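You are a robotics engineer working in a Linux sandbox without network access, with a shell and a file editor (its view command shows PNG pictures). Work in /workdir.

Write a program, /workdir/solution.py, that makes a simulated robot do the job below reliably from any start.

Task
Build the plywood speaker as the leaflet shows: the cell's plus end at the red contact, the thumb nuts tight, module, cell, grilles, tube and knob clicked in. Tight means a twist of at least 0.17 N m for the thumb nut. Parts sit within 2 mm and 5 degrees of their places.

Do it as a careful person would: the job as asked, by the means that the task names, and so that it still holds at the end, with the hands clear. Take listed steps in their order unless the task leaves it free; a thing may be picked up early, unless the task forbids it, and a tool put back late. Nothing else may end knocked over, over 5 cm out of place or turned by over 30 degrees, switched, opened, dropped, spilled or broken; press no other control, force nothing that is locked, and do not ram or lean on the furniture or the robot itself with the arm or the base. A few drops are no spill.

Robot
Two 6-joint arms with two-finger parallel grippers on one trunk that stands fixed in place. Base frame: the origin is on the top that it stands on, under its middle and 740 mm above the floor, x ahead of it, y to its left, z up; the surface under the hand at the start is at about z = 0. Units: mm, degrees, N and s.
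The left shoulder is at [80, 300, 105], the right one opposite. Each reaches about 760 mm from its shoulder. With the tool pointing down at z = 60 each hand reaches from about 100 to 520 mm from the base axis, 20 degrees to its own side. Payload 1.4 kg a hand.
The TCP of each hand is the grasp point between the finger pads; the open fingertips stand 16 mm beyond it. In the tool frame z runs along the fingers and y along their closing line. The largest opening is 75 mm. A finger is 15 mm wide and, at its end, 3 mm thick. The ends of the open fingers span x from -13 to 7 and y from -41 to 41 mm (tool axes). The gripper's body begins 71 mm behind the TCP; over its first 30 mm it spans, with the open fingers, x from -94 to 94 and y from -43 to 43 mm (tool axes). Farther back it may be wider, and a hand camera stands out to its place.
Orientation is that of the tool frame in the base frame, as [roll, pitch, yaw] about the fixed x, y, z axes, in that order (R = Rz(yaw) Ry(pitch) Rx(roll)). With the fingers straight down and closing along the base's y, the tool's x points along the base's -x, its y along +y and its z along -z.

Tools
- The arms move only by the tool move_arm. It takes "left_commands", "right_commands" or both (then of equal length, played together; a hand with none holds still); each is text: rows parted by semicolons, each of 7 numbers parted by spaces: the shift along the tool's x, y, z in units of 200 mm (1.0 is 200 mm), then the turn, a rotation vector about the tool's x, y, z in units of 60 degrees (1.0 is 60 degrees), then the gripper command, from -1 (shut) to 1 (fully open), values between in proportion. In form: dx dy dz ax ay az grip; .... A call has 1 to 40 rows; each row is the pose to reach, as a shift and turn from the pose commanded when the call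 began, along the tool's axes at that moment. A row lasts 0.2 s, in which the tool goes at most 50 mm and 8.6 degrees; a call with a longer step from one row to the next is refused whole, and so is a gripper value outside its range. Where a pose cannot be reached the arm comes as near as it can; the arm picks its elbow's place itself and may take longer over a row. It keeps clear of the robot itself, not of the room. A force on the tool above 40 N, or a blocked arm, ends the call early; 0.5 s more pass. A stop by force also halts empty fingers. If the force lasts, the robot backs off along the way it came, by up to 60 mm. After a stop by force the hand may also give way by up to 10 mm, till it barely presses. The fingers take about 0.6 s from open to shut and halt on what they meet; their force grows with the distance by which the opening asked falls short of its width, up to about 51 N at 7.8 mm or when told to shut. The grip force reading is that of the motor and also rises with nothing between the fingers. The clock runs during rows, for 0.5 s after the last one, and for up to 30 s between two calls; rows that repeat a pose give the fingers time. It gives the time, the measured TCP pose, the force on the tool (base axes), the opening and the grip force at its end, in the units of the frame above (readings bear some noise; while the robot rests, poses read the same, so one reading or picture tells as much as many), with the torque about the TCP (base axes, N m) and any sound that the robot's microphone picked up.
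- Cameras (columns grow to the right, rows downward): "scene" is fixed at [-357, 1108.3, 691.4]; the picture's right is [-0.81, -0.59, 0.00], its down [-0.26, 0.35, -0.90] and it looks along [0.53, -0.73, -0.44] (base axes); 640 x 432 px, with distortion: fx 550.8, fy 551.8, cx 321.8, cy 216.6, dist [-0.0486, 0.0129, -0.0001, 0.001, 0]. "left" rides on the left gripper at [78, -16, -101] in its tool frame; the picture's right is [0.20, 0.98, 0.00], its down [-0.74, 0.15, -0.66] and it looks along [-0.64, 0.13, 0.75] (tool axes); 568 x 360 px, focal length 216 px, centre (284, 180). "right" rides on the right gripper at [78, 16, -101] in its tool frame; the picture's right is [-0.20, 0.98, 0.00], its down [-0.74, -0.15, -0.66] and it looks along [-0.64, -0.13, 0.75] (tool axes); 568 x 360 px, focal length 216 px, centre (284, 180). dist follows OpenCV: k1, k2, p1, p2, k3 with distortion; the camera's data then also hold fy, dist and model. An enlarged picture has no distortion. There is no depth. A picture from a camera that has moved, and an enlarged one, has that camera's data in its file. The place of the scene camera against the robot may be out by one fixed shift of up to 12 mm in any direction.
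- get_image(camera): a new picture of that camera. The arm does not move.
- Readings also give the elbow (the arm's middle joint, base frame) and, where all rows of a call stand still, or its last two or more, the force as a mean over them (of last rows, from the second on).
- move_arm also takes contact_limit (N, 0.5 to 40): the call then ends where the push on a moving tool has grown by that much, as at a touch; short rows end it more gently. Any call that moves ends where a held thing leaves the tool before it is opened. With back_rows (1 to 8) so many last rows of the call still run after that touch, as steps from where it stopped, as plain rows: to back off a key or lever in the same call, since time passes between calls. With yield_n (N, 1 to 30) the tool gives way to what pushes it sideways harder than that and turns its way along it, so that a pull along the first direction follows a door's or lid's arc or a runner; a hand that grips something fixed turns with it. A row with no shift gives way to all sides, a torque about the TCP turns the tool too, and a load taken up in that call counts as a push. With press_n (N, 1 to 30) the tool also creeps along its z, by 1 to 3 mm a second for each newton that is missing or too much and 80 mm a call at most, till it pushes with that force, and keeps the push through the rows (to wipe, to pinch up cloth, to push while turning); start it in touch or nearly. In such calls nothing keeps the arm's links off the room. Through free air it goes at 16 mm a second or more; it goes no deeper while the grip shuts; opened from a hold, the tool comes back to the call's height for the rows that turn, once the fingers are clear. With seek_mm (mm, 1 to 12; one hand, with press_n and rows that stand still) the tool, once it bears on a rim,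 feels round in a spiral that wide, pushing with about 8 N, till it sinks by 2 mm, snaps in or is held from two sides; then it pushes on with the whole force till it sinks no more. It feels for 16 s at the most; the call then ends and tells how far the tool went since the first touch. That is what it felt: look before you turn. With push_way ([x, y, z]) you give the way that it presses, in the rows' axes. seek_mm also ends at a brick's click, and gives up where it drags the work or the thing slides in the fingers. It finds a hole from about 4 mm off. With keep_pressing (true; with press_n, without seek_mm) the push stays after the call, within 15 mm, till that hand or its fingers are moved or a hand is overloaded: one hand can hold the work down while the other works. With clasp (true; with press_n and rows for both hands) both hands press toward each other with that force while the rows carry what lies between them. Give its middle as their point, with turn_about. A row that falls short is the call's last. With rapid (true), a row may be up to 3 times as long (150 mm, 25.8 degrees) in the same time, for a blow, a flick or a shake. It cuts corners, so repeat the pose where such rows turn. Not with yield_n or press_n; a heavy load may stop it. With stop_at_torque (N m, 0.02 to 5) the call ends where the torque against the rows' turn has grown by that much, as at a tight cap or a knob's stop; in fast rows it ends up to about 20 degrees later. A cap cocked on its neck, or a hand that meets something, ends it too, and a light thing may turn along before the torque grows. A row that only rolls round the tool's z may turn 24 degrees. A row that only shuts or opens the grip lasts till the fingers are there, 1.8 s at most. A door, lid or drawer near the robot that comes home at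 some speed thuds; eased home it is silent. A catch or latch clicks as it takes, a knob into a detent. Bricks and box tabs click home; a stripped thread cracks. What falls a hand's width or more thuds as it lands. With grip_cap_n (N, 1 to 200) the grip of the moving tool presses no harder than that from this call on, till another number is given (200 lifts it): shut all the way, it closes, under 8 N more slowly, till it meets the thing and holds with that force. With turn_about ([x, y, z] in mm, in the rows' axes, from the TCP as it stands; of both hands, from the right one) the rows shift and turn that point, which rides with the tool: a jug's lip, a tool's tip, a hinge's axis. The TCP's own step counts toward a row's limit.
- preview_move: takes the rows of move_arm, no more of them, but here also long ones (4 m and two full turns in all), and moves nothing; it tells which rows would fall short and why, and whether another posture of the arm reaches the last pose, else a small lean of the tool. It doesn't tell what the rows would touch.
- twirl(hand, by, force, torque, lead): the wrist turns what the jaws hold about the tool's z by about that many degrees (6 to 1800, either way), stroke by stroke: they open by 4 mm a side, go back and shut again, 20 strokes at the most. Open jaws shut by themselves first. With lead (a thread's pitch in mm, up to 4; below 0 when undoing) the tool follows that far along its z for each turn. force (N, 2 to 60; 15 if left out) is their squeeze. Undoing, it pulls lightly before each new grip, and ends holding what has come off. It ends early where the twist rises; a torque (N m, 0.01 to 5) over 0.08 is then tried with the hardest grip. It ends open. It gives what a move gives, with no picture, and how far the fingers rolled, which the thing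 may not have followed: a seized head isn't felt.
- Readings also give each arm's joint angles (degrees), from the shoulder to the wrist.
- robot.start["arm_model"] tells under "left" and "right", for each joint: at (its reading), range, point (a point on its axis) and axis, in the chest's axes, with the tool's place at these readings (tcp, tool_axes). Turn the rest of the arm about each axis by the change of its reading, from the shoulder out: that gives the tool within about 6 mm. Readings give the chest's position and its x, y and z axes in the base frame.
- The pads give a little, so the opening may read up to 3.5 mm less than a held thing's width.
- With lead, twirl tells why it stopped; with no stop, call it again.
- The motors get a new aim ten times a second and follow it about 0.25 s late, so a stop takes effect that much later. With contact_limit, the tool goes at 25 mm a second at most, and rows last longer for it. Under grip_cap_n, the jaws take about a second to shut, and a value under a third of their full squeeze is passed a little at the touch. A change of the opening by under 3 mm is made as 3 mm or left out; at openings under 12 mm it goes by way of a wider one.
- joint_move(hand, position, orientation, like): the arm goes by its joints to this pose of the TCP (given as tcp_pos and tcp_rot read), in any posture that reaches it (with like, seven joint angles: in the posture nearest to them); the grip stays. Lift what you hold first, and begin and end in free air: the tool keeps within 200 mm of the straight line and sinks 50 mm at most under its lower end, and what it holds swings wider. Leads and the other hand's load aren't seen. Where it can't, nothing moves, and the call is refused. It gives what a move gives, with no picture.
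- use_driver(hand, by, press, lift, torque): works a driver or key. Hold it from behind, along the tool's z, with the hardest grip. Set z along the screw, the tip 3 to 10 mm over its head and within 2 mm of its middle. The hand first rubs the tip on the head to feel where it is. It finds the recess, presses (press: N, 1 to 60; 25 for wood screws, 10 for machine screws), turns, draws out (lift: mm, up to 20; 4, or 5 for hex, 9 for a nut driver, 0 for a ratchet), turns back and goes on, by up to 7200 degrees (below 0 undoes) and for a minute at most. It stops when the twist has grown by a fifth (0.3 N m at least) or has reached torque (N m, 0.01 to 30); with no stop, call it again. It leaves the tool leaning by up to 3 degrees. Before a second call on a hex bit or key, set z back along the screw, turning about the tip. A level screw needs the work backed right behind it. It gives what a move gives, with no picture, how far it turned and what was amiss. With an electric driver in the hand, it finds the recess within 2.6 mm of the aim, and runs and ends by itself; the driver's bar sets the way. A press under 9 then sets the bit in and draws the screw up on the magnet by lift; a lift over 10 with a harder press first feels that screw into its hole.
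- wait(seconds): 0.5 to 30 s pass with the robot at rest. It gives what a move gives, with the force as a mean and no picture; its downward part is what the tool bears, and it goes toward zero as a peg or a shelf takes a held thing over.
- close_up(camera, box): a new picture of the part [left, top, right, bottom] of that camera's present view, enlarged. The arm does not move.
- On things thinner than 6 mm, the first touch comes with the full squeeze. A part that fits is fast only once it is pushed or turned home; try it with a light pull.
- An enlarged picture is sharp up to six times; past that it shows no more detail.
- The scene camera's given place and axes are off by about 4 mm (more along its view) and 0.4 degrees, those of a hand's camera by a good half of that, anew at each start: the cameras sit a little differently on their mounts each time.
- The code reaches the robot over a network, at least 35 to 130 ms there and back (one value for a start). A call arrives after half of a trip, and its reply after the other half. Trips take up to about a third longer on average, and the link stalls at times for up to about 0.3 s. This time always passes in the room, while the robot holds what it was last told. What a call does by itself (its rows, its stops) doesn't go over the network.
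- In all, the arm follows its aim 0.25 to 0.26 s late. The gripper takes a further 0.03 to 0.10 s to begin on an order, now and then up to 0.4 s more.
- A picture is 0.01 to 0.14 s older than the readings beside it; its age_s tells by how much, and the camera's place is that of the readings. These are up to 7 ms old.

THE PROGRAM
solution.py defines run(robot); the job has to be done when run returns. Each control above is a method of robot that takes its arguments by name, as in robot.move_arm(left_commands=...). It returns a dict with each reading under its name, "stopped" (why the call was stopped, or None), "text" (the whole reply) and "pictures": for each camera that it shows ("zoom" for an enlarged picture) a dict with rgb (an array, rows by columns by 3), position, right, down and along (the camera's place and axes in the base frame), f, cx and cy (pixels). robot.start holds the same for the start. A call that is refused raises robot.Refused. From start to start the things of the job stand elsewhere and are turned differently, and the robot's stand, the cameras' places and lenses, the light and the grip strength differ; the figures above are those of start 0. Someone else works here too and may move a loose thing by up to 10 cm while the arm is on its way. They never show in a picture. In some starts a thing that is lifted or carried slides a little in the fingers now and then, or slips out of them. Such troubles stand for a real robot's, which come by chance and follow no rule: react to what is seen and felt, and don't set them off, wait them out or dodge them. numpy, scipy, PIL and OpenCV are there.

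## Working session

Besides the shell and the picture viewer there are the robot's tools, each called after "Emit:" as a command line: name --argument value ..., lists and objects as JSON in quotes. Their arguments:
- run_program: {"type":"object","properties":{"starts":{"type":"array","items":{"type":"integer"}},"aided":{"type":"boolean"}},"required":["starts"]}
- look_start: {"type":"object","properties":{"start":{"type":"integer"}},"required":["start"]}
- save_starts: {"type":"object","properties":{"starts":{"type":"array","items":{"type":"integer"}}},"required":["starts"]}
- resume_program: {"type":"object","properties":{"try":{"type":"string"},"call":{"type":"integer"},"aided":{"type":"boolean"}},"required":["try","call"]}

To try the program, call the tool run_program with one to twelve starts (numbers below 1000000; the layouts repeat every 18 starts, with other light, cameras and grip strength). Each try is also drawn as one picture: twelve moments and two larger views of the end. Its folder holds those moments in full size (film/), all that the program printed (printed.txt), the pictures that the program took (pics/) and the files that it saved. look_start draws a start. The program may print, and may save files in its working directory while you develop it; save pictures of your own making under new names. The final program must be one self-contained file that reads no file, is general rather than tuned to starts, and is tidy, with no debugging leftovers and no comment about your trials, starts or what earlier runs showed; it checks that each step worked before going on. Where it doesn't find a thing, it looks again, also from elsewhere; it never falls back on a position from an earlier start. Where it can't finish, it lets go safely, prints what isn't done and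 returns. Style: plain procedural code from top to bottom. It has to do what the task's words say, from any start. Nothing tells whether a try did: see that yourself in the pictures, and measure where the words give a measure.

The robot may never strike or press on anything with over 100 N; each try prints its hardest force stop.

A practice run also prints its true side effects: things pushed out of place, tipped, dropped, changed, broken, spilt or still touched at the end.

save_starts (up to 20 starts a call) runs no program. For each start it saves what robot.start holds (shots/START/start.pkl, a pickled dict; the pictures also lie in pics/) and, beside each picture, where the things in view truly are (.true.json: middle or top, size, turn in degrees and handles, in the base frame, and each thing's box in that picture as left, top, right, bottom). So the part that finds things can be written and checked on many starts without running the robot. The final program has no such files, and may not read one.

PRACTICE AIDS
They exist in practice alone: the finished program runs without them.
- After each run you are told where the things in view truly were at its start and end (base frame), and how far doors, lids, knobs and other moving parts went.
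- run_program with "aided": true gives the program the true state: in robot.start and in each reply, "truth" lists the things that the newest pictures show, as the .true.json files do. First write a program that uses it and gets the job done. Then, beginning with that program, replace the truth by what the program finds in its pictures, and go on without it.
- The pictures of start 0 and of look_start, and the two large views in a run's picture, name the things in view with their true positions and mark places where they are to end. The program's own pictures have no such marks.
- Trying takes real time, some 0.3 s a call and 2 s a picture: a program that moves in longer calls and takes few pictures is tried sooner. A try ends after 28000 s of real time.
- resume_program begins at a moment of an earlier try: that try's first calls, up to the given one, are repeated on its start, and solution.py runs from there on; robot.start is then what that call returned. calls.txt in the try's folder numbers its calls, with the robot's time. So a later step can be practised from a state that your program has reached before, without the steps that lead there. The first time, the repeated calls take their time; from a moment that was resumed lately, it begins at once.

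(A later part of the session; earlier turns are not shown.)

```bash
cd /workdir; cat src/s78_search.py src/s80_fit_in.py src/s85_nuts.py
```

```text
# ---------------------------------------------------------------- looking for what is missing

def view_towards(w, point, tried):
    """A view of a point from the handiest posture that is unlike those tried, or None."""
    ways, solids = [], obstacles(w)
    for hand, arm in w.arms.items():
        ahead = shift(*-apply(arm.mount, [0, -95, 225]))
        poses = np.array([tool(point, yaw, tilt) @ ahead for yaw in range(0, 360, 20) for tilt in (-12, 0, 15, 30, 45)])
        ways.append((*best_pose(arm, solids, poses, 75, 0, [q for other, q in tried if other == hand]), hand))
    _, T, hand = min(ways, key=lambda way: way[0])
    if T is None:
        return None
    if w.arms[hand].held is None:
        w.arms[hand].grip = 1.0
    reach(w, hand, joints_for(w.arms[hand], T))
    tried.append((hand, w.arms[hand].q))
    look(w, hand)
    return take_view(w, hand)


def search_spots(w, near):
    """Points to look at: round the given one first, then all over the table."""
    board = w.marks["board"].pose
    wide = sorted(apply(board, [(x, y, 0) for x in (-150, 0, 150) for y in (-400, -200, 0, 200, 400)]),
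                  key=lambda spot: norm(spot[:2] - near[:2]))
    return [np.r_[near[:2] + offset, 11] for offset in ((0, 0), (70, 0), (-70, 0), (0, 80), (0, -80))] + wide


def may_lie_there(w, thing):
    """Whether a sighting stands clear of the table, the arms' feet and all else that is known to be there."""
    middle, lowest = middle_of(w, thing), corners_of(thing, pose_of(w, thing))[:, 2].min()
    on_foot = (np.abs(np.abs(middle[:2]) - shoulder("left")[:2]) < [37, 95]).all()
    return lowest > -5 and not on_foot and clearances(obstacles(w), shift(*middle)[None], np.zeros((1, 3)))[0] > 0


def find_small(w, kind, near):
    """Look for a thing of this kind till one is found that is not yet known."""
    tried = []
    for spot in search_spots(w, near):
        view = view_towards(w, spot, tried)
        sightings = find_in(w, view.pics[1:], kind, rests_of(kind)) if view else []
        sightings = [thing for thing in sightings if thing.merit > -0.2 and not overlaps(w, thing) and may_lie_there(w, thing)][:4]
        if view and w.task and w.task.kind == kind and len(tried) < 3:
            sightings.append(new_thing(kind, "cabinet", shift(z=w.task.proud) @ w.task.seat))
        for thing in sightings:
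            thing.home = near
            thing.merit = sight(w, view.hand, thing, 3)
            thing.merit *= sum(norm(middle_of(w, thing) - place) < 10 for place in w.mirages) < 3
        best = max(sightings, key=lambda thing: thing.merit, default=None)
        if best and best.merit > (0.66 if kind == "partition" else 0.5):
            w.things.append(best)
            return best
    raise Trouble(f"a {kind} is not to be found")


def find_large(w, name):
    """Look for the cabinet or the panel after it has been moved."""
    thing, tried, views = w.marks[name], [], []
    for spot in search_spots(w, thing.pose[:3, 3])[:8]:
        loosen(w, name, [3, 3, 1, 0.5, 0.5, 2])
        views += filter(None, [view_towards(w, spot, tried)])
        if views and name in look(w, views[-1].hand):
            return
        if len(views) > 1:
            T = scan_large(w, [view.pics[0] for view in views], thing.kind)
            thing.pose = T if T[:3, 0] @ thing.pose[:3, 0] > 0 else T @ TURN_ROUND
            loosen(w, name, [12, 12, 8, 3, 3, 5], forget=True)
            if name in look(w, views[-1].hand):
                replay(w, views)
                if turned_round(w, [pic for view in views for pic in view.pics[1:]], name) > 20:
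                    turn_round(w, name)
                return
    raise Trouble(f"the {name} is not to be found")


def find_again(w, thing):
    """Find a thing that has been moved, has fallen or was never where it seemed to be."""
    for name, mark in w.marks.items():
        if mark is thing:
            find_large(w, name)
            return
    w.things = [other for other in w.things if other is not thing]
    w.mirages.append(middle_of(w, thing))
    found = find_small(w, thing.kind, w.mirages[-1] if thing.home is None else thing.home)
    if norm(middle_of(w, found) - w.mirages[-1]) < 10:
        found.shunned = thing.shunned
# ---------------------------------------------------------------- fitting a part into the cabinet

def job(kind, seat, entry, proud, foot, levers, tolerance=0.45, press=None):
    """A part's seat in the cabinet's frame, the heights over it at which the part first meets anything and at
    which it rests till it is pressed, the point that leads the way, how turns weigh against shifts, and for a
    part that clicks the height over its origin and the opening at which fingertips can press on it."""
    return SimpleNamespace(kind=kind, seat=seat, entry=entry, proud=proud, foot=np.array(foot, float), levers=levers,
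                           tolerance=tolerance, clear=4.5 if kind == "panel" else 2.5, press=press, thing=None, clicks=0)


def list_jobs():
    """The parts in the leaflet's order."""
    jobs = [job("cell", pose(ry(90), (0, 22, -35)), 16, 6.5, (0, 0, 0), (0.1, 0.4, 0.3), 0.5, press=(9.1, 0)),
            job("module", shift(0, -24, -20.4), 5, 2, (0, -10, 0), (0.2, 0.3, 0.35), 0.4, press=(12, 7.5))]
    jobs += [job("partition", shift(x, 0, 0), 45.7, 0, (0, 0, -46), (0.6, 0.3, 0.5), 0.35) for x in (44, -44)]
    jobs += [job("panel", shift(0, 0, 5), 15, 0, (0, 0, -5), (0.5, 0.8, 2.0), 0.6)]
    jobs += [job("nut", shift(123 * a, 40 * b, 20), 10, 5.5, (0, 0, -15), (0.3, 0.3, 0.02)) for a, b in CORNERS]
    jobs += [job("driver", shift(x, 0, 11), 28, 0, (0, 0, -20), (0.4, 0.4, 0.02), 0.8) for x in (84, -84)]
    jobs += [job("grille", shift(x, 0, 15), 6, 2, (0, 0, -10), (0.5, 0.5, 0.02), press=(0, 53)) for x in (84, -84)]
    return jobs + [job("knob", shift(0, -24, 23.3), 12, 2, (0, 0, -16), (0.3, 0.3, 0.02), press=(0, 0)),
                   job("tube", shift(0, 22, 12), 23, 2, (0, 0, -30), (0.3, 0.3, 0.02), press=(0, 21.5))]


def misfit(w, thing, seat, foot):
    """How far the thing's leading point is from where it is in the seat, in the cabinet's axes."""
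    return apply(inv(w.marks["cabinet"].pose) @ pose_of(w, thing), foot) - apply(seat, foot)


def watch(w, thing, seat):
    """See the cabinet and the held thing together."""
    hand, cabinet = thing.frame, w.marks["cabinet"]
    seen = "cabinet" in look(w, hand)
    points = np.vstack([corners_of(thing, pose_of(w, thing)), corners_of(thing, cabinet.pose @ seat)])
    pic = zoom_on(w, hand, points, 14, 3.5)
    if not (track(w, pic, "cabinet") or seen or thing.kind == "panel"):
        raise Gone(cabinet)
    measure_held(w, hand, pic)


def tool_for(w, thing, seat, height):
    """The tool's pose when the held thing is so high over its seat."""
    return w.marks["cabinet"].pose @ shift(z=height) @ seat @ inv(thing.pose)


def approach(w, thing, task, seat):
    """Bring the held thing over its seat; the panel, which hides the cabinet, comes in from the side."""
    hand, arm = thing.frame, w.arms[thing.frame]
    if thing.kind != "panel":
        reach(w, hand, raised(arm, joints_for(arm, tool_for(w, thing, seat, task.entry + 4)), 8))
        watch(w, thing, seat)
        return
    reach(w, hand, joints_for(arm, tool_for(w, thing, shift(y=55) @ seat, 34)))
    for aside, height in ((55, 32), (26, 28)):
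        straight(w, hand, tool_for(w, thing, shift(y=aside) @ seat, height))
        if "cabinet" not in look(w, hand):
            raise Gone(w.marks["cabinet"])
        watch(w, thing, seat)
    straight(w, hand, tool_for(w, thing, seat, 25))


def line_up(w, thing, task, seat):
    """Hold the thing where a short swing of the shoulder takes it into its opening, correcting by sight."""
    hand, arm = thing.frame, w.arms[thing.frame]
    swing = np.eye(6)[1] * task.clear / jacobian(hand, arm.q)[2, 1]
    foot = apply(thing.pose, task.foot)
    for n in range(5):
        goal = true_tool(arm, joints_for(arm, tool_for(w, thing, seat, task.entry)) + swing)
        if n and norm((apply(goal, foot) - apply(true_tool(arm), foot)) * [1, 1, 0.4]) < task.tolerance:
            return
        settle(w, hand, goal, task.tolerance, foot, task.levers)
        watch(w, thing, seat)


def led_by(arm, step):
    """A step of the joints with the lead that their friction asks for."""
    return step + np.clip(step / 0.3, -1, 1) * arm.drag.mean(0)


def sink(w, hand, T, force):
    """Lead the tool down to pose T, and lean on it with this force."""
    arm = w.arms[hand]
    step = joints_for(arm, T) - arm.q
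    lead = led_by(arm, step) - step + pressing(arm, force)
    parts = np.linspace(0, 1, int(norm(T[:3, 3] - true_tool(arm)[:3, 3]) / 4) + 3)[1:]
    send(w, hand, [at_rest(arm, arm.q) + step * part + lead * min(2 * part, 1) for part in [*parts, 1]])


def shake(w, hand, size, force):
    """Bearing down lightly, move the tool a little to and fro, so that the thing finds its opening."""
    arm, aims = w.arms[hand], []
    middle, J = at_rest(arm, arm.q) + pressing(arm, force), jacobian(hand, arm.q)
    for way in ([1, 0, 0, 0, 0, 0], [0, 1, 0, 0, 0, 0], [0.7, 0.7, 0, 0, 0, 0.4], [0.7, -0.7, 0, 0, 0, -0.4]):
        step = led_by(arm, np.linalg.solve(J, np.multiply(way, size)))
        aims += [middle + step * part for part in (0.8, 1, -0.8, -1)]
    send(w, hand, aims + [middle] * 2)


def push(w, hand, force):
    """Press straight down, the force rising smoothly."""
    arm = w.arms[hand]
    start, end = arm.aim, at_rest(arm, arm.q) + pressing(arm, force)
    return send(w, hand, [start + (end - start) * part for part in (0.25, 0.5, 0.75, 1, 1)])


def clicked(w, task):
    return task.press is not None and w.clicks > task.clicks


def lower_in(w, thing, task, seat):
    """Lead the lined-up thing down till it bears on its seat, shaking it where it catches."""
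    hand, shakes = thing.frame, 0
    dip(w, hand, task.clear + 2.5)
    for _ in range(14):
        height = misfit(w, thing, seat, task.foot)[2]
        if height < task.proud + 0.5:
            break
        step = min(height + 1, 4 if height > task.entry - 7 else 14)
        sink(w, hand, tool_for(w, thing, seat, height - step), 1.5)
        reached = misfit(w, thing, seat, task.foot)[2]
        if reached > max(height - 0.5 * step, task.proud + 0.5):
            if shakes == 2:
                break
            shakes += 1
            shake(w, hand, 0.2 + 0.5 * shakes, 3)
    relax(w, hand)
    if clicked(w, task):
        return True
    watch(w, thing, seat)
    return misfit(w, thing, seat, task.foot)[2] < task.proud + min(0.4 * (task.entry - task.proud), 4)


def held_fast(w, hand):
    """Try the held thing with a light pull; where it does not come, the hand goes back."""
    arm = w.arms[hand]
    if not arm.sure:
        resync(w, hand)
    before = true_tool(arm)
    straight(w, hand, shift(z=7) @ before)
    if true_tool(arm)[2, 3] - before[2, 3] > 3.2:
        return False
    straight(w, hand, before)
    loosen(w, "cabinet", [2, 2, 0.3, 0.2, 0.2, 1.5])
    return True


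def feel_depth(w, thing, task, seat):
    """A small thing that bears higher than it can lies further along the line of sight than it seems."""
    arm, excess = w.arms[thing.frame], misfit(w, thing, seat, task.foot)[2] - task.entry
    if thing.kind in ROUND and 1.5 < excess < 8:
        ray = thing.pose[:3, 3] - arm.mount[:3, 3]
        thing.pose = thing.anchor = shift(*ray * excess / -(true_tool(arm)[2, :3] @ ray)) @ thing.pose


def lead_in(w, thing, task, seat):
    """Lead the held thing into its seat; where it catches, draw it back and try a little to the side."""
    hand = thing.frame
    approach(w, thing, task, seat)
    for n, (x, y) in enumerate(((0, 0), (0, 0), (0.7, 0), (-0.7, 0), (0, 0.7), (0, -0.7))):
        line_up(w, thing, task, shift(x, y) @ seat)
        if lower_in(w, thing, task, seat):
            return
        feel_depth(w, thing, task, seat)
        if n and task.press and misfit(w, thing, seat, task.foot)[2] < task.proud + 4.5:
            push_home(w, hand, task, 24)
        if clicked(w, task) or held_fast(w, hand):
            return
        straight(w, hand, tool_for(w, thing, seat, task.entry + task.clear + 2))
        watch(w, thing, seat)
    thing.shunned.append(w.arms[hand].q)
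    if thing.kind in ROUND:
        put_aside(w, thing)
    raise Trouble(f"the {thing.kind} does not go into its place")


def push_home(w, hand, task, most=54):
    """Push harder and harder till the part clicks; one without a click only needs a light push."""
    for force in (6, 12, 18, 24, 30, 35, 39, 54) if task.press else (6, 12):
        if clicked(w, task) or force > most or push(w, hand, force):
            break
    push(w, hand, 2)


def sight_in_seat(w, hand, thing, doubt):
    """Measure a part that has been put in; it counts as gone only when looks from elsewhere miss it too."""
    if sight(w, hand, thing, doubt) or sight(w, hand, thing, 5):
        thing.misses = 0
        return
    thing.shunned.append(w.arms[hand].q)
    thing.misses += 1
    raise Gone(thing) if thing.misses > 2 else Trouble(f"the {thing.kind} is not seen in its place")


def hover_over(w, thing, poses, gap, hands=tuple(SIDE)):
    """Bring a hand over the best of these tool poses, given in the thing's frame, and see the thing from there."""
    solids = obstacles(w, [thing])
    ways = [(*best_pose(w.arms[hand], solids, pose_of(w, thing) @ poses, gap, 3, thing.shunned), hand) for hand in hands]
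    _, T, hand = min(ways, key=lambda way: way[0])
    if T is None:
        raise Trouble(f"no hand reaches the {thing.kind}")
    arm, relation = w.arms[hand], inv(pose_of(w, thing)) @ T
    arm.grip = max(gap, 38) / 37.5 - 1
    reach(w, hand, raised(arm, joints_for(arm, T), 32))
    sight_in_seat(w, hand, thing, 2.5)
    return hand, pose_of(w, thing) @ relation


def press_on(w, task):
    """Press a part that lies in its seat with the fingertips."""
    thing, (top, gap) = task.thing, task.press or (0, 0)
    T, along = pose_of(w, thing), heading(w.marks["cabinet"].pose[:3, 0])
    yaws = {"cell": (0, 90, 180, 270), "module": (0, 90, 180, 270), "partition": (0, 180)}.get(thing.kind, range(0, 360, 15))
    poses = [inv(T) @ tool(T[:3, 3] + [0, 0, top + 16], along + yaw) @ shift(-1.3) for yaw in yaws]
    hand, T = hover_over(w, thing, np.array(poses), gap)
    open_to(w, hand, gap)
    straight(w, hand, shift(z=3) @ T)
    settle(w, hand, shift(z=3) @ T, 0.6, (0, 0, 16), (0.3, 0.3, 0.1))
    dip(w, hand, 5)
    push_home(w, hand, task)
    thing.shunned.append(w.arms[hand].q)
    rise(w, hand, 32)
    open_to(w, hand, max(gap, 38))
    sight(w, hand, thing, 2)


def close_cabinet(w):
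    """With its panel on, the cabinet is known by another shape, and what lies inside is out of sight."""
    w.marks.pop("panel").done = True
    w.marks["cabinet"].kind = "speaker"
    w.things = [thing for thing in w.things if not thing.done]
# ---------------------------------------------------------------- screwing the nuts down

PITCH, TIGHT, HOLD = 0.8, 0.17, 18


def turned(axis, T, angle):
    """Tool pose T turned clockwise, as seen from above, about the z axis of a pose."""
    return axis @ pose(rz(-angle)) @ inv(axis) @ T


def turn_margin(arm, T):
    q = joints_for(arm, T)
    return min(room(q) - 1.5, 105 - abs(q[5]), own_gap(arm.hand, q, hand_points(40)) - 8)


def free_turn(arm, axis, T, way):
    """How far the tool can turn from pose T about the axis, clockwise (1) or back (-1)."""
    angle, before = 0, turn_margin(arm, T)
    while angle < 220:
        margin = turn_margin(arm, turned(axis, T, way * (angle + 5)))
        if margin < min(before, 0):
            break
        angle, before = angle + 5, margin
    return angle


def sweep(w, hand, axis, T, angle, pace, drop=0.0, force=0.0, **options):
    """Turn the tool from pose T about the axis, following a thread down by drop and bearing on it."""
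    arm = w.arms[hand]
    path = [joints_for(arm, shift(z=-drop * part) @ turned(axis, T, angle * part)) for part in eased(int(abs(angle) / pace) + 3)]
    return follow(w, hand, path, pressing(arm, force), **options)


def nut_axis(w, nut):
    return pose(w.marks["cabinet"].pose[:3, :3], pose_of(w, nut)[:3, 3])


def turning_grips(w, hand, nut):
    """Tool poses, in the nut's frame, that lie in about the longest stroke that the hand can make."""
    arm, axis, strokes = w.arms[hand], nut_axis(w, nut), []
    for yaw in range(0, 360, 30):
        T = tool(axis[:3, 3] + [0, 0, 5], yaw)
        if turn_margin(arm, T) > 0:
            strokes.append((free_turn(arm, axis, T, 1) + free_turn(arm, axis, T, -1), inv(pose_of(w, nut)) @ T))
    if not strokes:
        raise Trouble("the hand cannot turn the nut")
    longest = max(angle for angle, _ in strokes)
    return np.array([T for angle, T in strokes if angle > longest - 15])


def hold_down(w, hand, end):
    """Bear with shut fingers on one end of the speaker, so that it cannot turn with a nut."""
    arm, cabinet = w.arms[hand], w.marks["cabinet"]
    poses = [cabinet.pose @ tool((120 * end, 0, 21), yaw) for yaw in (90, 270, 75, 105, 255, 285)]
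    _, T = best_pose(arm, obstacles(w, [cabinet]), np.array(poses), 0, 15)
    if T is None:
        raise Trouble("the hand cannot hold the speaker down")
    relation, arm.grip = inv(cabinet.pose) @ T, -1.0
    reach(w, hand, raised(arm, joints_for(arm, T), 25))
    if "cabinet" not in look(w, hand):
        raise Gone(cabinet)
    straight(w, hand, shift(z=3) @ cabinet.pose @ relation)
    settle(w, hand, shift(z=3) @ cabinet.pose @ relation, 1.5, (0, 0, 16), (0.3, 0.3, 0.1))
    dip(w, hand, 5)
    push(w, hand, HOLD)
    arm.bearing = True


def keep_holding(w, hand):
    if w.reading[hand + "_ft_force"][2] < HOLD / 3:
        resync(w, hand)
        push(w, hand, HOLD)


def regrip(w, hand, nut, way=1):
    """Open the fingers, wind them up for a stroke this way, and grip the nut again where it is seen."""
    arm = w.arms[hand]
    open_to(w, hand, 42)
    if not arm.sure:
        resync(w, hand)
    axis, T = nut_axis(w, nut), true_tool(arm)
    sweep(w, hand, axis, T, -way * free_turn(arm, axis, T, -way), 20, rapid=True)
    loosen(w, "cabinet", [1, 1, 0, 0, 0, 0.5])
    sight_in_seat(w, hand, nut, 1.5)
    T = tool(pose_of(w, nut)[:3, 3] + [0, 0, 5], heading(-true_tool(arm)[:3, 0]))
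    settle(w, hand, T, 0.7, (0, 0, 10), (0.3, 0.3, 0.02))
    open_to(w, hand, 0)
    if abs(arm.gap - 20.7) > 2.5:
        raise Trouble("the fingers missed the nut")


def stroke(w, hand, nut, way, pace=7.5, **options):
    """Turn the gripped nut as far as the arm can. Returns whether the twist rose."""
    arm = w.arms[hand]
    axis, T = nut_axis(w, nut), true_tool(arm)
    angle = way * free_turn(arm, axis, T, way)
    return bool(sweep(w, hand, axis, T, angle, pace, angle * PITCH / 360, 2, rapid=pace > 8, **options))


def twist_on(w, hand):
    """The clockwise twist that the hand holds (N m): the lower of the reading and of what the wrist's lag shows."""
    arm = w.arms[hand]
    lag = SIDE[hand] * (arm.q - arm.aim)[5] - DRAG[0, 5]
    return min(w.reading[hand + "_moment"][2], math.degrees(lag * STIFFNESS[5]) / 1000)


def tighten(w, hand, nut):
    """Turn the gripped nut on in small steps, till it holds well over the twist asked. Returns the twist reached."""
    arm = w.arms[hand]
    axis, T, twists = nut_axis(w, nut), true_tool(arm), [0.0] * 3
    for angle in range(8, min(free_turn(arm, axis, T, 1), 160), 8):
        step = joints_for(arm, turned(axis, T, angle)) - arm.q
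        send(w, hand, [at_rest(arm, arm.q) + led_by(arm, step) + pressing(arm, 3)] * 3)
        twists.append(twist_on(w, hand))
        if np.mean(twists[-3:]) > 1.85 * TIGHT or min(twists[-2:]) > 2.2 * TIGHT or angle > 40 and max(twists) < 0.1:
            break
    relax(w, hand)
    return np.mean(sorted(twists)[-2:])


def screw_down(w, task):
    """Turn the nut that sits on its stud down and tight with the nearer hand, while the other holds the speaker."""
    nut = task.thing
    hand = "left" if pose_of(w, nut)[1, 3] > w.marks["cabinet"].pose[1, 3] else "right"
    hold_down(w, OTHER[hand], -np.sign(task.seat[0, 3]))
    _, T = hover_over(w, nut, turning_grips(w, hand, nut), 38, hands=[hand])
    straight(w, hand, T)
    heights, stiff = [], False
    for _ in range(30):
        regrip(w, hand, nut)
        keep_holding(w, OTHER[hand])
        heights.append(misfit(w, nut, task.seat, (0, 0, 0))[2])
        if heights[-1] < -3.2:
            nut.pose, nut.seat, task.thing = nut.pose @ BORES["nut"][0], None, None
            raise Trouble("the nut sits upside down")
        if stiff and tighten(w, hand, nut) > 1.6 * TIGHT:
            if min(heights[-3:]) < 2.5:
                clear_hands(w)
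                return
            regrip(w, hand, nut, -1)
            stroke(w, hand, nut, -1)
            raise Trouble("the nut jams before it is down")
        far = min(heights) > 1.8 and not stiff
        stiff = stroke(w, hand, nut, 1, 17 if far else 7.5, stop_at_torque=0.25 if far else 0.15)
    raise Trouble("the nut does not get tight")
```

View /workdir/runs/051_start139/film.png

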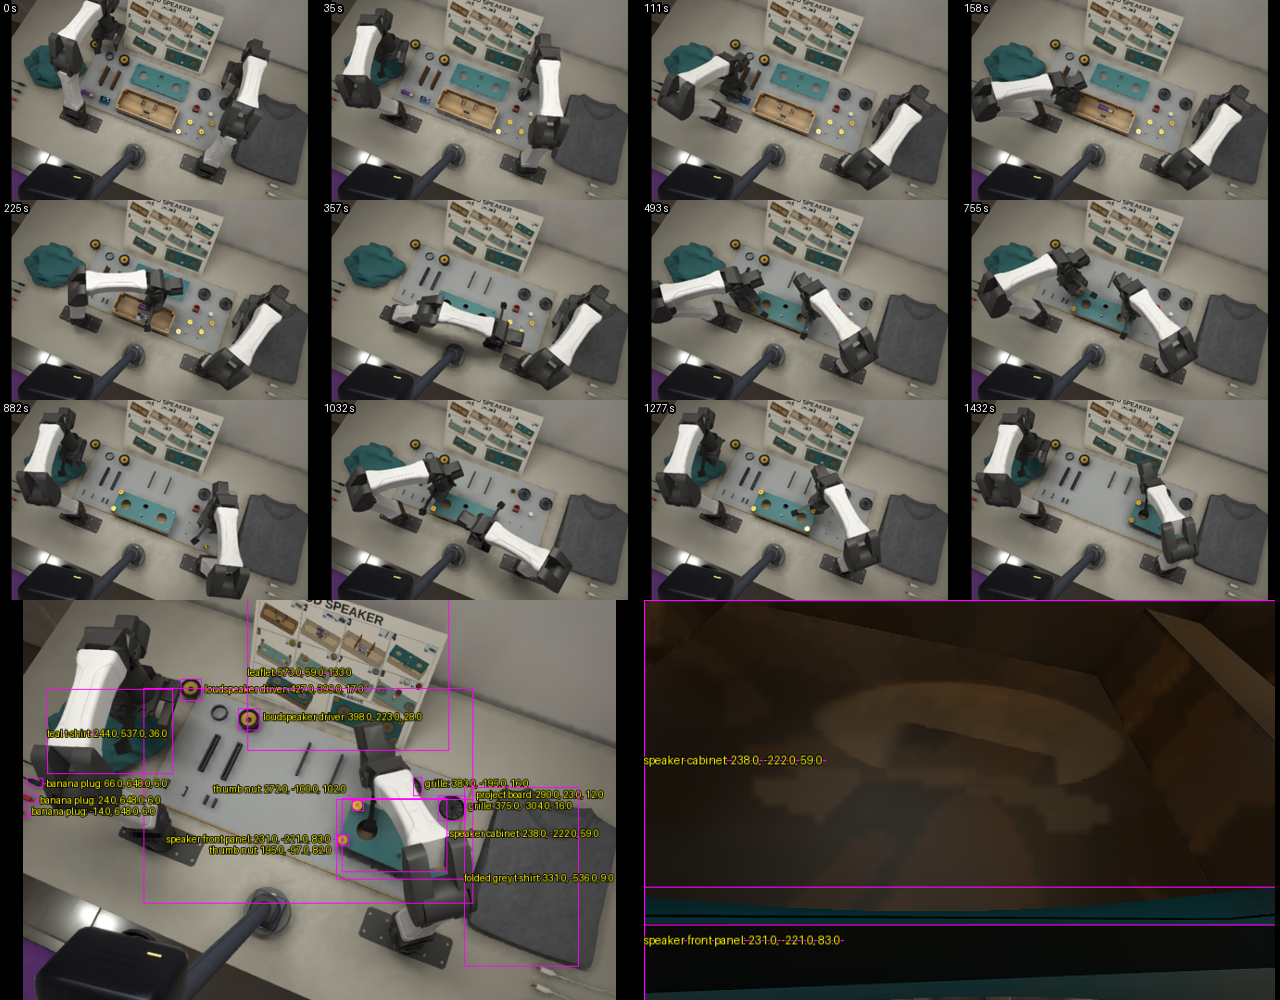

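View /workdir/runs/051_start132/film.png

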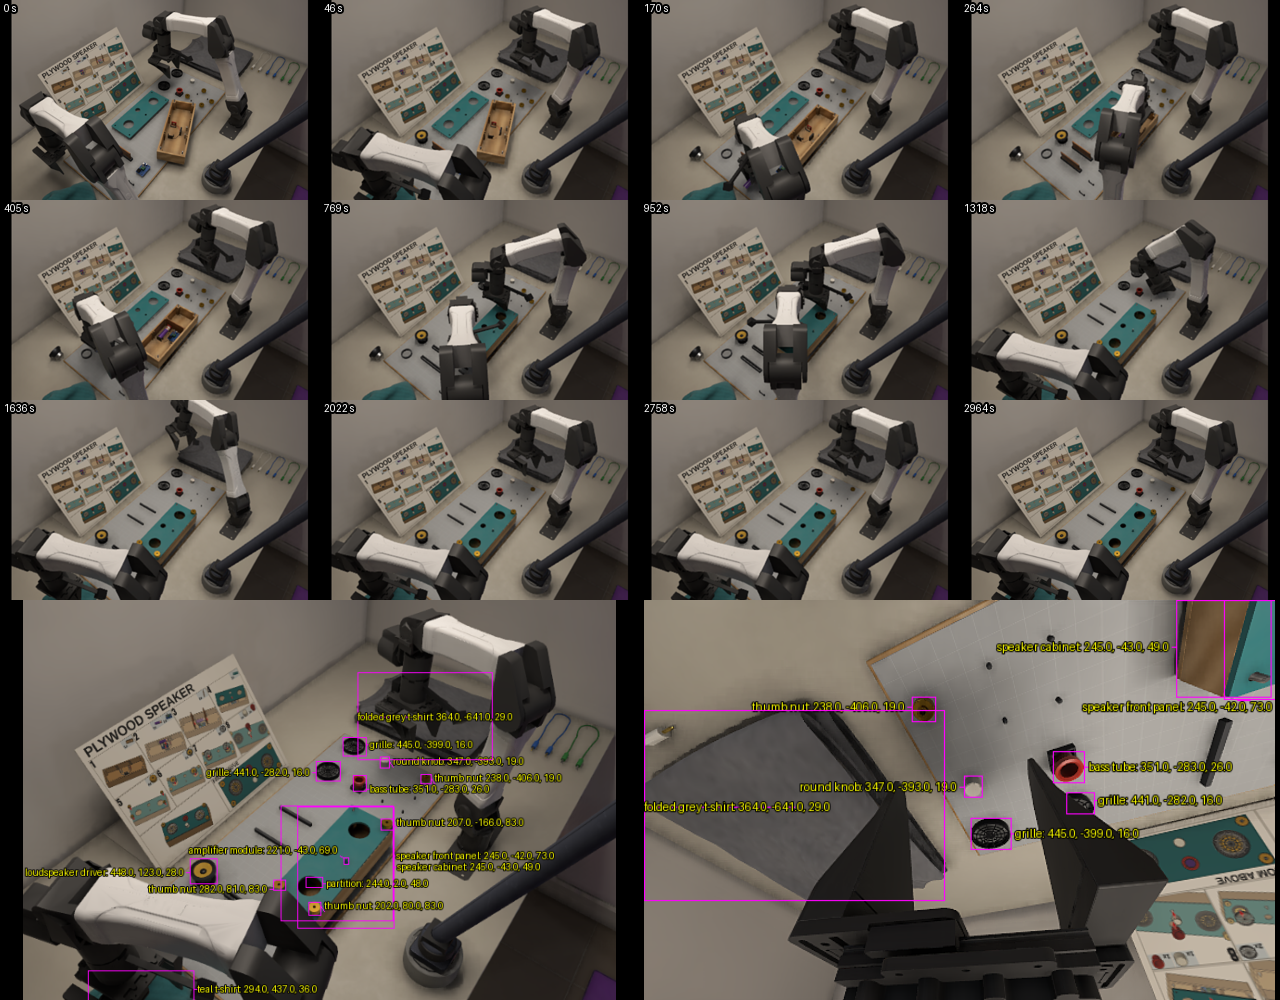

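```bash
cd /workdir
tail -150 runs/051_start139/calls.txt | awk '{printf "%s:%s:%s ",$1,$2,substr($4,1,5)} END{print ""}'; sed -n 780,820p runs/051_start139/calls.txt | awk '{printf "%s:%s:%s ",$1,$2,substr($4,1,5)} END{print ""}'
```

```text
819:1244.1:move_ 820:1245.9:move_ 821:1246.0:close 822:1252.5:move_ 823:1252.7:get_i 824:1253.0:close 825:1255.0:move_ 826:1256.0:move_ 827:1257.1:move_ 828:1258.1:move_ 829:1259.2:move_ 830:1259.3:get_i 831:1259.6:close 832:1261.2:move_ 833:1262.6:move_ 834:1266.8:move_ 835:1268.3:move_ 836:1272.5:move_ 837:1274.0:move_ 838:1275.0:move_ 839:1275.1:get_i 840:1275.4:close 841:1277.4:move_ 842:1279.2:move_ 843:1279.3:get_i 844:1279.7:close 845:1281.6:move_ 846:1282.6:move_ 847:1284.9:move_ 848:1288.9:move_ 849:1293.0:move_ 850:1293.1:get_i 851:1293.5:get_i 852:1293.6:close 853:1293.8:close 854:1293.9:get_i 855:1298.2:move_ 856:1302.6:move_ 857:1302.8:get_i 858:1303.2:get_i 859:1303.3:close 860:1303.4:close 861:1303.6:get_i 862:1304.3:get_i 863:1307.4:move_ 864:1307.5:get_i 865:1307.8:close 866:1309.2:move_ 867:1311.4:move_ 868:1313.5:move_ 869:1313.6:get_i 870:1313.9:close 871:1315.8:move_ 872:1317.3:move_ 873:1318.3:move_ 874:1319.5:move_ 875:1321.4:move_ 876:1321.5:get_i 877:1321.8:close 878:1325.3:move_ 879:1325.4:get_i 880:1325.8:close 881:1327.9:move_ 882:1328.9:move_ 883:1329.1:get_i 884:1329.4:close 885:1331.5:move_ 886:1332.5:move_ 887:1333.5:move_ 888:1334.5:move_ 889:1335.6:move_ 890:1336.6:move_ 891:1337.7:move_ 892:1338.7:move_ 893:1339.8:move_ 894:1340.8:move_ 895:1341.8:move_ 896:1342.8:move_ 897:1344.0:move_ 898:1345.2:move_ 899:1347.0:move_ 900:1347.2:close 901:1353.6:move_ 902:1353.8:get_i 903:1354.0:close 904:1355.3:move_ 905:1357.1:move_ 906:1359.0:move_ 907:1359.1:get_i 908:1359.4:close 909:1360.6:move_ 910:1362.6:move_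 911:1364.5:move_ 912:1364.6:get_i 913:1364.9:close 914:1366.1:move_ 915:1368.0:move_ 916:1369.8:move_ 917:1369.9:get_i 918:1370.2:close 919:1371.4:move_ 920:1373.3:move_ 921:1375.1:move_ 922:1375.2:get_i 923:1375.5:close 924:1376.7:move_ 925:1378.6:move_ 926:1380.4:move_ 927:1380.5:get_i 928:1380.9:close 929:1382.1:move_ 930:1384.2:move_ 931:1386.1:move_ 932:1386.2:get_i 933:1386.5:close 934:1387.7:move_ 935:1389.5:move_ 936:1391.4:move_ 937:1391.5:get_i 938:1391.8:close 939:1393.1:move_ 940:1394.9:move_ 941:1396.8:move_ 942:1397.0:get_i 943:1397.3:close 944:1398.5:move_ 945:1400.3:move_ 946:1402.2:move_ 947:1402.3:get_i 948:1402.6:close 949:1403.9:move_ 950:1405.7:move_ 951:1407.5:move_ 952:1407.7:get_i 953:1408.0:close 954:1409.2:move_ 955:1411.0:move_ 956:1417.7:move_ 957:1417.8:get_i 958:1418.1:close 959:1419.9:move_ 960:1422.1:move_ 961:1424.5:move_ 962:1424.6:get_i 963:1424.9:close 964:1426.6:move_ 965:1428.8:move_ 966:1431.2:move_ 967:1431.3:get_i 968:1431.7:close 
780:1186.6:move_ 781:1187.6:move_ 782:1189.7:move_ 783:1190.7:move_ 784:1191.9:move_ 785:1194.0:move_ 786:1197.6:move_ 787:1203.2:move_ 788:1203.4:get_i 789:1203.6:close 790:1212.0:move_ 791:1212.2:get_i 792:1212.5:close 793:1215.2:move_ 794:1216.3:move_ 795:1216.4:get_i 796:1216.7:close 797:1218.9:move_ 798:1219.9:move_ 799:1221.0:move_ 800:1222.0:move_ 801:1223.0:move_ 802:1224.1:move_ 803:1225.1:move_ 804:1226.1:move_ 805:1228.4:move_ 806:1231.3:move_ 807:1231.4:get_i 808:1231.7:close 809:1233.9:move_ 810:1234.9:move_ 811:1235.0:get_i 812:1235.3:close 813:1237.5:move_ 814:1238.5:move_ 815:1239.5:move_ 816:1240.6:move_ 817:1241.6:move_ 818:1242.7:move_ 819:1244.1:move_ 820:1245.9:move_ 
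```

```bash
cd /workdir; grep -H -E "not where it was|FOUND" runs/04[29]_*/log.txt | cut -c6-140; echo; grep -n -E "=====|PLAN|travel" runs/049_start115/log.txt | sed -n '/===== nut/,$p' | head -50 | cut -c1-150; ls runs/049_start115/dbg | wc -l
```

```text
042_start54/log.txt:[100] FOUND cell (225.6 427.4 24.4) tilt 101 merit 0.77
042_start54/log.txt:[123] FOUND cell (231.8 434.6 21.2) tilt 91 merit 0.77
042_start54/log.txt:[323] FOUND panel (418.4 134.8 25.6) -87.9
042_start55/log.txt:[81] FOUND nut (505.6 -13.7 10.8) tilt 90 merit 0.51
042_start55/log.txt:[397] PRINT trouble: the speaker is not where it was
042_start55/log.txt:[405] FOUND cabinet (182.0 12.0 70.4) -90.4
042_start55/log.txt:[530] PRINT trouble: the nut is not where it was
042_start55/log.txt:[612] FOUND nut (143.1 -263.1 26.1) tilt 0 merit 0.74
042_start59/log.txt:[61] FOUND partition (338.1 270.4 56.8) tilt 0 merit 0.91
042_start59/log.txt:[70] FOUND driver (477.0 413.6 45.1) tilt 0 merit 0.75
042_start59/log.txt:[451] PRINT trouble: the nut is not where it was
042_start59/log.txt:[496] FOUND nut (228.4 -128.6 26.2) tilt 0 merit 0.73
042_start67/log.txt:[61] FOUND partition (285.9 222.7 56.7) tilt 0 merit 0.87
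042_start67/log.txt:[934] PRINT trouble: the nut is not where it was
042_start67/log.txt:[947] FOUND nut (269.4 -207.0 26.1) tilt 0 merit 0.82
042_start67/log.txt:[1286] FOUND knob (298.2 -254.7 27.5) tilt 0 merit 0.87
042_start69/log.txt:[630] FOUND nut (181.0 -228.7 26.7) tilt 19 merit 0.72
042_start69/log.txt:[1058] FOUND grille (484.5 -297.4 10.0) tilt 0 merit 0.71
042_start71/log.txt:[792] PRINT trouble: the nut is not where it was
042_start71/log.txt:[805] FOUND nut (265.9 -261.9 26.0) tilt 0 merit 0.75
042_start71/log.txt:[972] FOUND nut (156.9 -190.2 26.0) tilt 0 merit 0.80
049_start101/log.txt:[61] FOUND partition (326.7 177.5 56.7) tilt 0 merit 0.92
049_start102/log.txt:[1022] PRINT trouble: the driver is not where it was
049_start102/log.txt:[1044] FOUND driver (333.5 -1.6 45.0) tilt 0 merit 0.86
049_start115/log.txt:[661] PRINT trouble: the nut is not where it was
049_start115/log.txt:[671] FOUND nut (256.7 -234.4 26.1) tilt 0 merit 0.74
049_start124/log.txt:[61] FOUND partition (333.7 174.7 56.8) tilt 0 merit 0.89
049_start90/log.txt:[458] PRINT trouble: the nut is not where it was
049_start90/log.txt:[471] FOUND nut (428.0 1.4 21.9) tilt 90 merit 0.77

406:[346] ===== nut t=415 wall 1179
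407:[346] PLAN nut (211 -219 26) right cost 5.2 lean 0 stop None t=415
408:[347] travel right (211.0 -219.4 59.3) q (22 -12 131 60 90 29) miss (-0.1 0.3 0.1 -0.1 0.1 0.2)
422:[364] travel right (200.5 125.6 120.5) q (67 38 54 84 89 105) miss (0.0 -1.3 1.8 -0.8 -0.3 -0.2)
458:[390] travel right (236.8 -115.3 116.0) q (43 4 102 71 90 26) miss (-0.1 0.1 -0.0 -0.3 0.2 0.1)
464:[395] travel left (203.4 130.4 131.2) q (49 1 103 80 89 -12) miss (-0.4 0.3 0.2 0.1 -0.1 -0.9)
575:[498] ===== nut t=655 wall 1861
576:[498] PLAN nut (292 -217 26) right cost 8.0 lean 15 stop None t=655
577:[499] travel left (240.9 368.1 161.0) q (-19 -6 103 87 90 -9) miss (0.2 -0.1 -0.2 0.0 -0.3 0.4)
578:[500] travel right (294.6 -215.2 60.4) q (24 19 101 73 92 -10) miss (-0.2 -0.1 -0.1 -0.1 -0.1 -0.0)
592:[518] travel right (282.5 124.8 111.8) q (54 42 53 78 74 101) miss (-0.0 0.6 0.1 -0.5 0.2 -0.3)
628:[551] travel right (236.3 -113.9 120.2) q (43 3 102 71 90 26) miss (-0.1 -0.8 -0.2 -0.5 -0.2 -0.1)
634:[557] travel left (281.6 128.5 137.3) q (35 13 88 82 89 4) miss (-0.4 -0.5 -0.2 -0.1 -0.1 -0.5)
734:[657] ===== nut t=900 wall 2626
735:[657] PLAN nut (242 -302 26) right cost 0.1 lean 0 stop None t=900
736:[658] travel left (239.8 369.4 161.0) q (-19 -6 103 87 91 -9) miss (0.1 -0.2 -0.1 0.1 0.1 0.1)
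737:[659] travel right (243.2 -302.7 63.0) q (1 -10 127 59 90 -3) miss (-0.2 -0.9 -0.1 -0.2 0.0 -0.2)
742:[664]  travel right (211.3 -302.6 142.0) q (1 -31 122 71 90 -3) miss (-0.1 -0.5 -0.1 0.0 -0.3 -0.1)
754:[671] PLAN nut (257 -234 26) right cost 0.1 lean 0 stop None t=913
755:[672] travel right (253.0 -236.4 57.4) q (20 -3 123 58 89 -4) miss (-0.2 0.4 0.5 0.1 -0.4 -0.4)
774:[684] travel right (194.2 -117.8 119.5) q (54 -1 106 72 89 2) miss (-0.0 0.4 0.0 -0.2 -0.5 0.1)
809:[703] travel right (240.4 -370.3 160.3) q (-17 -8 104 82 91 -11) miss (0.2 0.1 -0.1 0.0 0.3 0.2)
810:[704] travel left (241.9 125.1 115.5) q (38 6 101 76 90 22) miss (-0.4 0.2 0.0 -0.2 -0.0 -0.4)
816:[709] travel right (192.5 -117.9 123.8) q (56 -1 105 73 89 -8) miss (0.2 -0.3 0.3 0.0 -0.4 0.2)
862:[773] travel right (237.4 -374.6 157.3) q (-18 -6 104 83 92 -12) miss (-0.7 1.2 -0.1 0.6 0.9 -0.7)
863:[774] travel left (241.2 122.6 116.0) q (38 6 101 77 89 22) miss (-0.2 -0.1 0.3 -0.1 -0.2 0.0)
870:[781] travel left (240.8 123.7 115.1) q (38 6 101 77 89 22) miss (-0.2 0.2 0.2 0.0 -0.1 -0.1)
877:[788] travel left (241.8 122.9 117.0) q (38 6 100 77 89 22) miss (-0.1 0.3 -0.4 0.3 -0.1 -0.1)
884:[795] travel left (241.9 123.7 115.4) q (38 6 101 77 90 22) miss (-0.2 0.2 0.0 -0.1 -0.0 0.0)
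891:[802] travel left (241.5 123.9 114.9) q (38 6 101 76 89 22) miss (-0.2 0.1 0.3 -0.2 -0.1 -0.1)
898:[809] travel left (242.4 122.9 116.9) q (38 6 100 77 89 22) miss (-0.2 0.3 -0.3 0.1 -0.2 -0.1)
905:[816] travel left (242.2 123.1 116.6) q (38 7 100 77 89 22) miss (-0.2 0.5 -0.5 0.4 -0.1 -0.0)
912:[823] travel left (241.6 123.0 116.2) q (38 7 100 77 89 22) miss (-0.1 0.4 -0.3 0.3 -0.2 -0.0)
920:[830] travel left (239.0 369.3 160.9) q (-19 -6 103 87 90 -9) miss (0.0 -0.1 -0.1 0.4 0.0 0.1)
633
```

```bash
cd /workdir; cat dev/harness.py; cat dev/wrap.sh; cat dev/dm.py
```

```text
# dev wrapper: logging, annotated pictures, checkpoints
import sys,os,traceback; sys.path.insert(0,'/workdir/dev')
os.environ['OMP_NUM_THREADS']='1'; os.environ['OPENBLAS_NUM_THREADS']='1'
import lib
from lib import *
LOG=open('log.txt','a',buffering=1); N=dict(call=0,pic=0,depth=0)
def log(*a): print('[%d]'%N['call']+' '*N['depth'],*a,file=LOG)
def f(v,n=1): return '('+' '.join(('%.'+str(n)+'f')%x for x in np.ravel(v))+')'
class Spy:
    def __init__(s,r): s.r=r; s.start=r.start; s.Refused=r.Refused
    def __getattr__(s,k):
        fn=getattr(s.r,k)
        def g(**kw):
            out=fn(**kw); N['call']+=1; t=out.get('text','')
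            snd=[l for l in t.split('\n') if any(x in l.lower() for x in('click','thud','crack','sound','heard','short','could not','reach'))]
            if out.get('stopped') or snd or k in('twirl',): log('   !',k,out.get('stopped'),snd, t if k=='twirl' and N.get('verbose') else '')
            return out
        return g
def spy(name,after):
    fn=getattr(lib,name)
    def g(*a,**kw):
        N['depth']+=1
        try: r=fn(*a,**kw)
        finally: N['depth']-=1
        after(r,*a,**kw); return r
    setattr(lib,name,g)
def keep(pic,items,tag):
    N['pic']+=1; os.makedirs('dbg',exist_ok=True); cv2.imwrite('dbg/%03d_%s.jpg'%(N['pic'],tag),draw(pic,items),[1,88]); return N['pic']
def fit_log(r,w,pic,thing,T,spread):
    if not w.surveyed or N.get('quiet'): return
    n=keep(pic,[(SHAPES[thing.kind],r['T'],blockers(w,pic,SHAPES[thing.kind],r['T'],thing))],thing.kind)
    if thing.kind in SMALL_KINDS:
        names={id(s):k for k,s in SHAPES.items()}; arm=w.arms[pic['hand']]
        pickle.dump(dict(pic={k:v for k,v in pic.items() if k not in('tones','distances','colours','rgb','fingers')},jpg=cv2.imencode('.jpg',pic['rgb'],[1,97])[1],gap=arm.gap,T=r['T'],guess=inv(pic['camera'])@T,spread=spread,kind=thing.kind,frame=thing.frame,seat=thing.seat,board=w.marks['board'].pose,cabinet=pose_of(w,w.marks['cabinet']),tool=true_tool(arm),blockers=[(names.get(id(b[0]),'fingers'),b[1],b[2]) for b in blockers(w,pic,SHAPES[thing.kind],r['T'],thing)]),open('dbg/%03d.pkl'%n,'wb'))
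    if not N.get('nofit'): log('fit#%d'%n,thing.kind,'z%.1f'%(pic['f']/216),'e%.2f c%.2f n%d s%.1f'%(r['share'],r['colour'],r['count'],r['strain']),'d',f(r['pose'][:3,3]-T[:3,3]),f(T[:3,:3]@to_vector(inv(T)@r['pose'])[3:]))
spy('fit_thing',fit_log)
_find=lib.find_in
def quiet_find(*a):
    N['quiet']=1; r=_find(*a); N['quiet']=0; return r
lib.find_in=quiet_find
_br=lib.best_rest
def quiet_rest(w,p,t,T):
    N['quiet']=1; r=_br(w,p,t,T); N['quiet']=0; log('best_rest tilt %.0f -> %.0f'%(angle_between(T[:3,2],[0,0,1]),angle_between(r[:3,2],[0,0,1]))); return r
lib.best_rest=quiet_rest
def tl(w,h): T=true_tool(w.arms[h]); return f(T[:3,3])
spy('settle',lambda r,w,h,T,tol,*a:log('settle',r,'tol',tol,f(true_tool(w.arms[h])[:3,3]-T[:3,3]),f(T[:3,:3]@to_vector(inv(T)@true_tool(w.arms[h]))[3:])))
spy('travel',lambda r,w,h,q:log('travel',h,tl(w,h),'q',f(w.arms[h].q,0),'miss',f(w.arms[h].q-q)) if w.surveyed else 0)
spy('open_to',lambda r,w,h,g,**k:log('open_to %.0f gap %.1f force %.0f'%(g,w.arms[h].gap,w.reading[h+'_finger_force'])))
spy('dip',lambda r,w,h,d:log('dip',d,tl(w,h),f(w.reading[h+'_ft_force'])))
spy('plan_move',lambda p,w,t,g,l:log('PLAN',t.kind,f(pose_of(w,t)[:3,3],0),p.hand,'cost %.1f'%p.cost,'lean %.0f'%angle_between(p.tool[:3,2],[0,0,-1]),'stop',None if p.stops is None else f(p.stops[0][:3,3],0),'t=%.0f'%w.reading['t']))
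spy('measure_held',lambda r,w,h,pic=None:log('held',f(w.arms[h].held.pose[:3,3]),'z',f(w.arms[h].held.pose[:3,2],3),'gap %.1f'%w.arms[h].gap))
def things(w):
    for t in w.things: T=pose_of(w,t); log(t.kind,f(T[:3,3]),'yaw %.1f tilt %.1f merit %.1f'%(heading(T[:3,0]),angle_between(T[:3,2],[0,0,1]),t.merit))
def save(w,tag):
    r=w.robot; w.robot=None; pickle.dump((w,dict(N,jobs=len(JOBS))),open(f'state_{tag}.pkl','wb')); w.robot=r; log('SAVED',tag,'call',N['call'],'t',w.reading['t'])
def load(robot,path):
    w,n=pickle.load(open(path,'rb')); w.robot=Spy(robot); w.__dict__.setdefault('hunches',[]); N['call']=n['call']; [a.__dict__.setdefault('bearing',False) for a in w.arms.values()]; [t.__dict__.setdefault(k,None) for t in w.things for k in ('seat','home')]; del JOBS[:len(JOBS)-n.get('jobs',15)]; return w

def rel(w,thing,seat):
    T=inv(w.marks['cabinet'].pose)@pose_of(w,thing); return f(T[:3,3]-seat[:3,3],2)+f(seat[:3,:3]@to_vector(inv(seat)@T)[3:])
def snap(w,hand,pts,tag,margin=14):
    p=zoom_on(w,hand,pts,margin); N['pic']+=1; cv2.imwrite('dbg/%03d_%s.jpg'%(N['pic'],tag),draw(p,[]),[1,90]); log('snap',N['pic'],tag)
for nm in ('sink','push','shake'):
    if hasattr(lib,nm): spy(nm,lambda r,w,h,*a,nm=nm:log(nm,f([x for x in a if np.ndim(x)==0]),tl(w,h),'F',f(w.reading[h+'_ft_force']),'clicks',w.clicks))
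spy('watch',lambda r,w,t,seat,*a:log('watch',rel(w,t,seat)))
spy('lower_in',lambda r,*a:log('lower_in',r))
spy('twist_on',lambda r,w,h:N.setdefault('tw',[]).append('%.2f/%.2f'%(r,w.reading[h+'_moment'][2])))
spy('tighten',lambda r,w,h,n:log('tighten %.2f'%r,' '.join(N.pop('tw',[])),'cab',f(w.marks['cabinet'].pose[:3,3]),'%.1f'%heading(w.marks['cabinet'].pose[:3,0])))
spy('regrip',lambda r,w,h,n,*a:log('regrip nut',f(n.pose[:3,3]),'q6 %.0f'%w.arms[h].q[5],'wall %.0f'%(time.time()-T0),'hold',f(w.reading[OTHER[h]+'_ft_force'],0),'t %.0f'%w.reading['t']))
_settle=lib.settle; _send=lib.send
def send(w,h,aims,**k):
    r=_send(w,h,aims,**k)
    if 'trace' in N: N['trace'].append(w.arms[h].q.copy())
    return r
lib.send=send
def settle(w,h,T,tol,*a):
    N['trace']=[w.arms[h].q.copy()]
    try: r=_settle(w,h,T,tol,*a)
    finally: tr=N.pop('trace')
    if not r and norm(true_tool(w.arms[h])[:3,3]-T[:3,3])>2.5: g=joints_for(w.arms[h],T); log('TRACE goal',f(g,0),' '.join(f(q-g) for q in tr[:8]))
    return r
lib.settle=settle
def truth(w,names=None):
    tr=w.robot.get_image(camera='scene').get('truth')
    if tr is None: return
    for t in (tr if isinstance(tr,list) else tr.get('things',[])):
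        if names is None or any(n in str(t.get('name','')) for n in names): log('TRUTH',t['name'],t['centre'],t['yaw'],t['tilt'],t['foot_top_z'])

JOBS=list_jobs()
def _print(*a):
    log('PRINT',*a); N.get('mute') or print('[%d]'%N['call'],str(' '.join(map(str,a)))[:90])
    if isinstance(a[-1],Exception) and not isinstance(a[-1],Trouble): log('PRINT CRASH',traceback.format_exc())
lib.print=_print
_install=lib.install
def install(w,task):
    if not hasattr(task,'began'): task.began=1; save(w,'%02d'%(15-len(JOBS))); log('=====',task.kind,'t=%.0f'%w.reading['t'],'wall %.0f'%(time.time()-T0))
    _install(w,task)
    if task.kind!='panel': log('FINAL',task.kind,rel(w,task.thing,task.seat@pose(rz(heading((inv(task.seat)@inv(w.marks['cabinet'].pose)@pose_of(w,task.thing))[:3,0])))))
lib.install=install; T0=time.time()
_survey=lib.survey
def survey(w):
    _study=lib.study_views
    def study(w,views): r=w.robot; w.robot=None; pickle.dump((w,views),open('views.pkl','wb')); w.robot=r; _study(w,views)
    lib.study_views=study; _survey(w); lib.study_views=_study; things(w); save(w,'survey')
lib.survey=survey
spy('find_small',lambda t,w,k,n:log('FOUND',k,f(pose_of(w,t)[:3,3]),'tilt %.0f merit %.2f'%(angle_between(pose_of(w,t)[:3,2],[0,0,1]),t.merit)))
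spy('find_large',lambda t,w,k:log('FOUND',k,f(w.marks[k].pose[:3,3]),'%.1f'%heading(w.marks[k].pose[:3,0])))
START=int(os.getcwd().split('start')[-1].split('_')[0]) if 'start' in os.getcwd() else -1
spy('held_fast',lambda r,w,h:log('held_fast',r,tl(w,h)))
spy('press_on',lambda r,w,t:log('PRESSED',t.kind,'clicked',clicked(w,t)))
def go(robot,state=None,nuts=True,nopush=()):
    if not nuts: lib.screw_down=lambda w,t:None
    if START in nopush:
        _ph=lib.push_home; lib.push_home=lambda w,h,t,*a:_ph(w,h,t,*a) if w.arms[h].held is None or a or not t.press else None
    w=load(robot,state) if state else new_world(Spy(robot))
    try: lib.build(w,JOBS)
    except Exception: log('PRINT CRASH',traceback.format_exc()); raise
    finally: log('END t=%.0f wall %.0f cpu %.0f'%(w.reading['t'],time.time()-T0,time.process_time())); save(w,'end')
#!/bin/bash
# usage: wrap.sh 'ARGS for go(robot, ...)' ['extra python before']
printf "import sys; sys.path.insert(0,'/workdir/dev')\nfrom harness import *\n%s\ndef run(robot): go(robot%s)\n" "$2" "$1" > /workdir/solution.py
import sys,glob,cv2; from mont import mont
# dm.py RUN COLS SCALE n n n
d=sorted(glob.glob('/workdir/runs/'+sys.argv[1]+'*'))[-1]; sc=float(sys.argv[3])
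mont([cv2.resize(cv2.imread(glob.glob(d+'/dbg/%03d_*.jpg'%int(n))[0]),None,fx=sc,fy=sc,interpolation=cv2.INTER_AREA) for n in sys.argv[4:]],int(sys.argv[2]),'/workdir/v/a.png')
```

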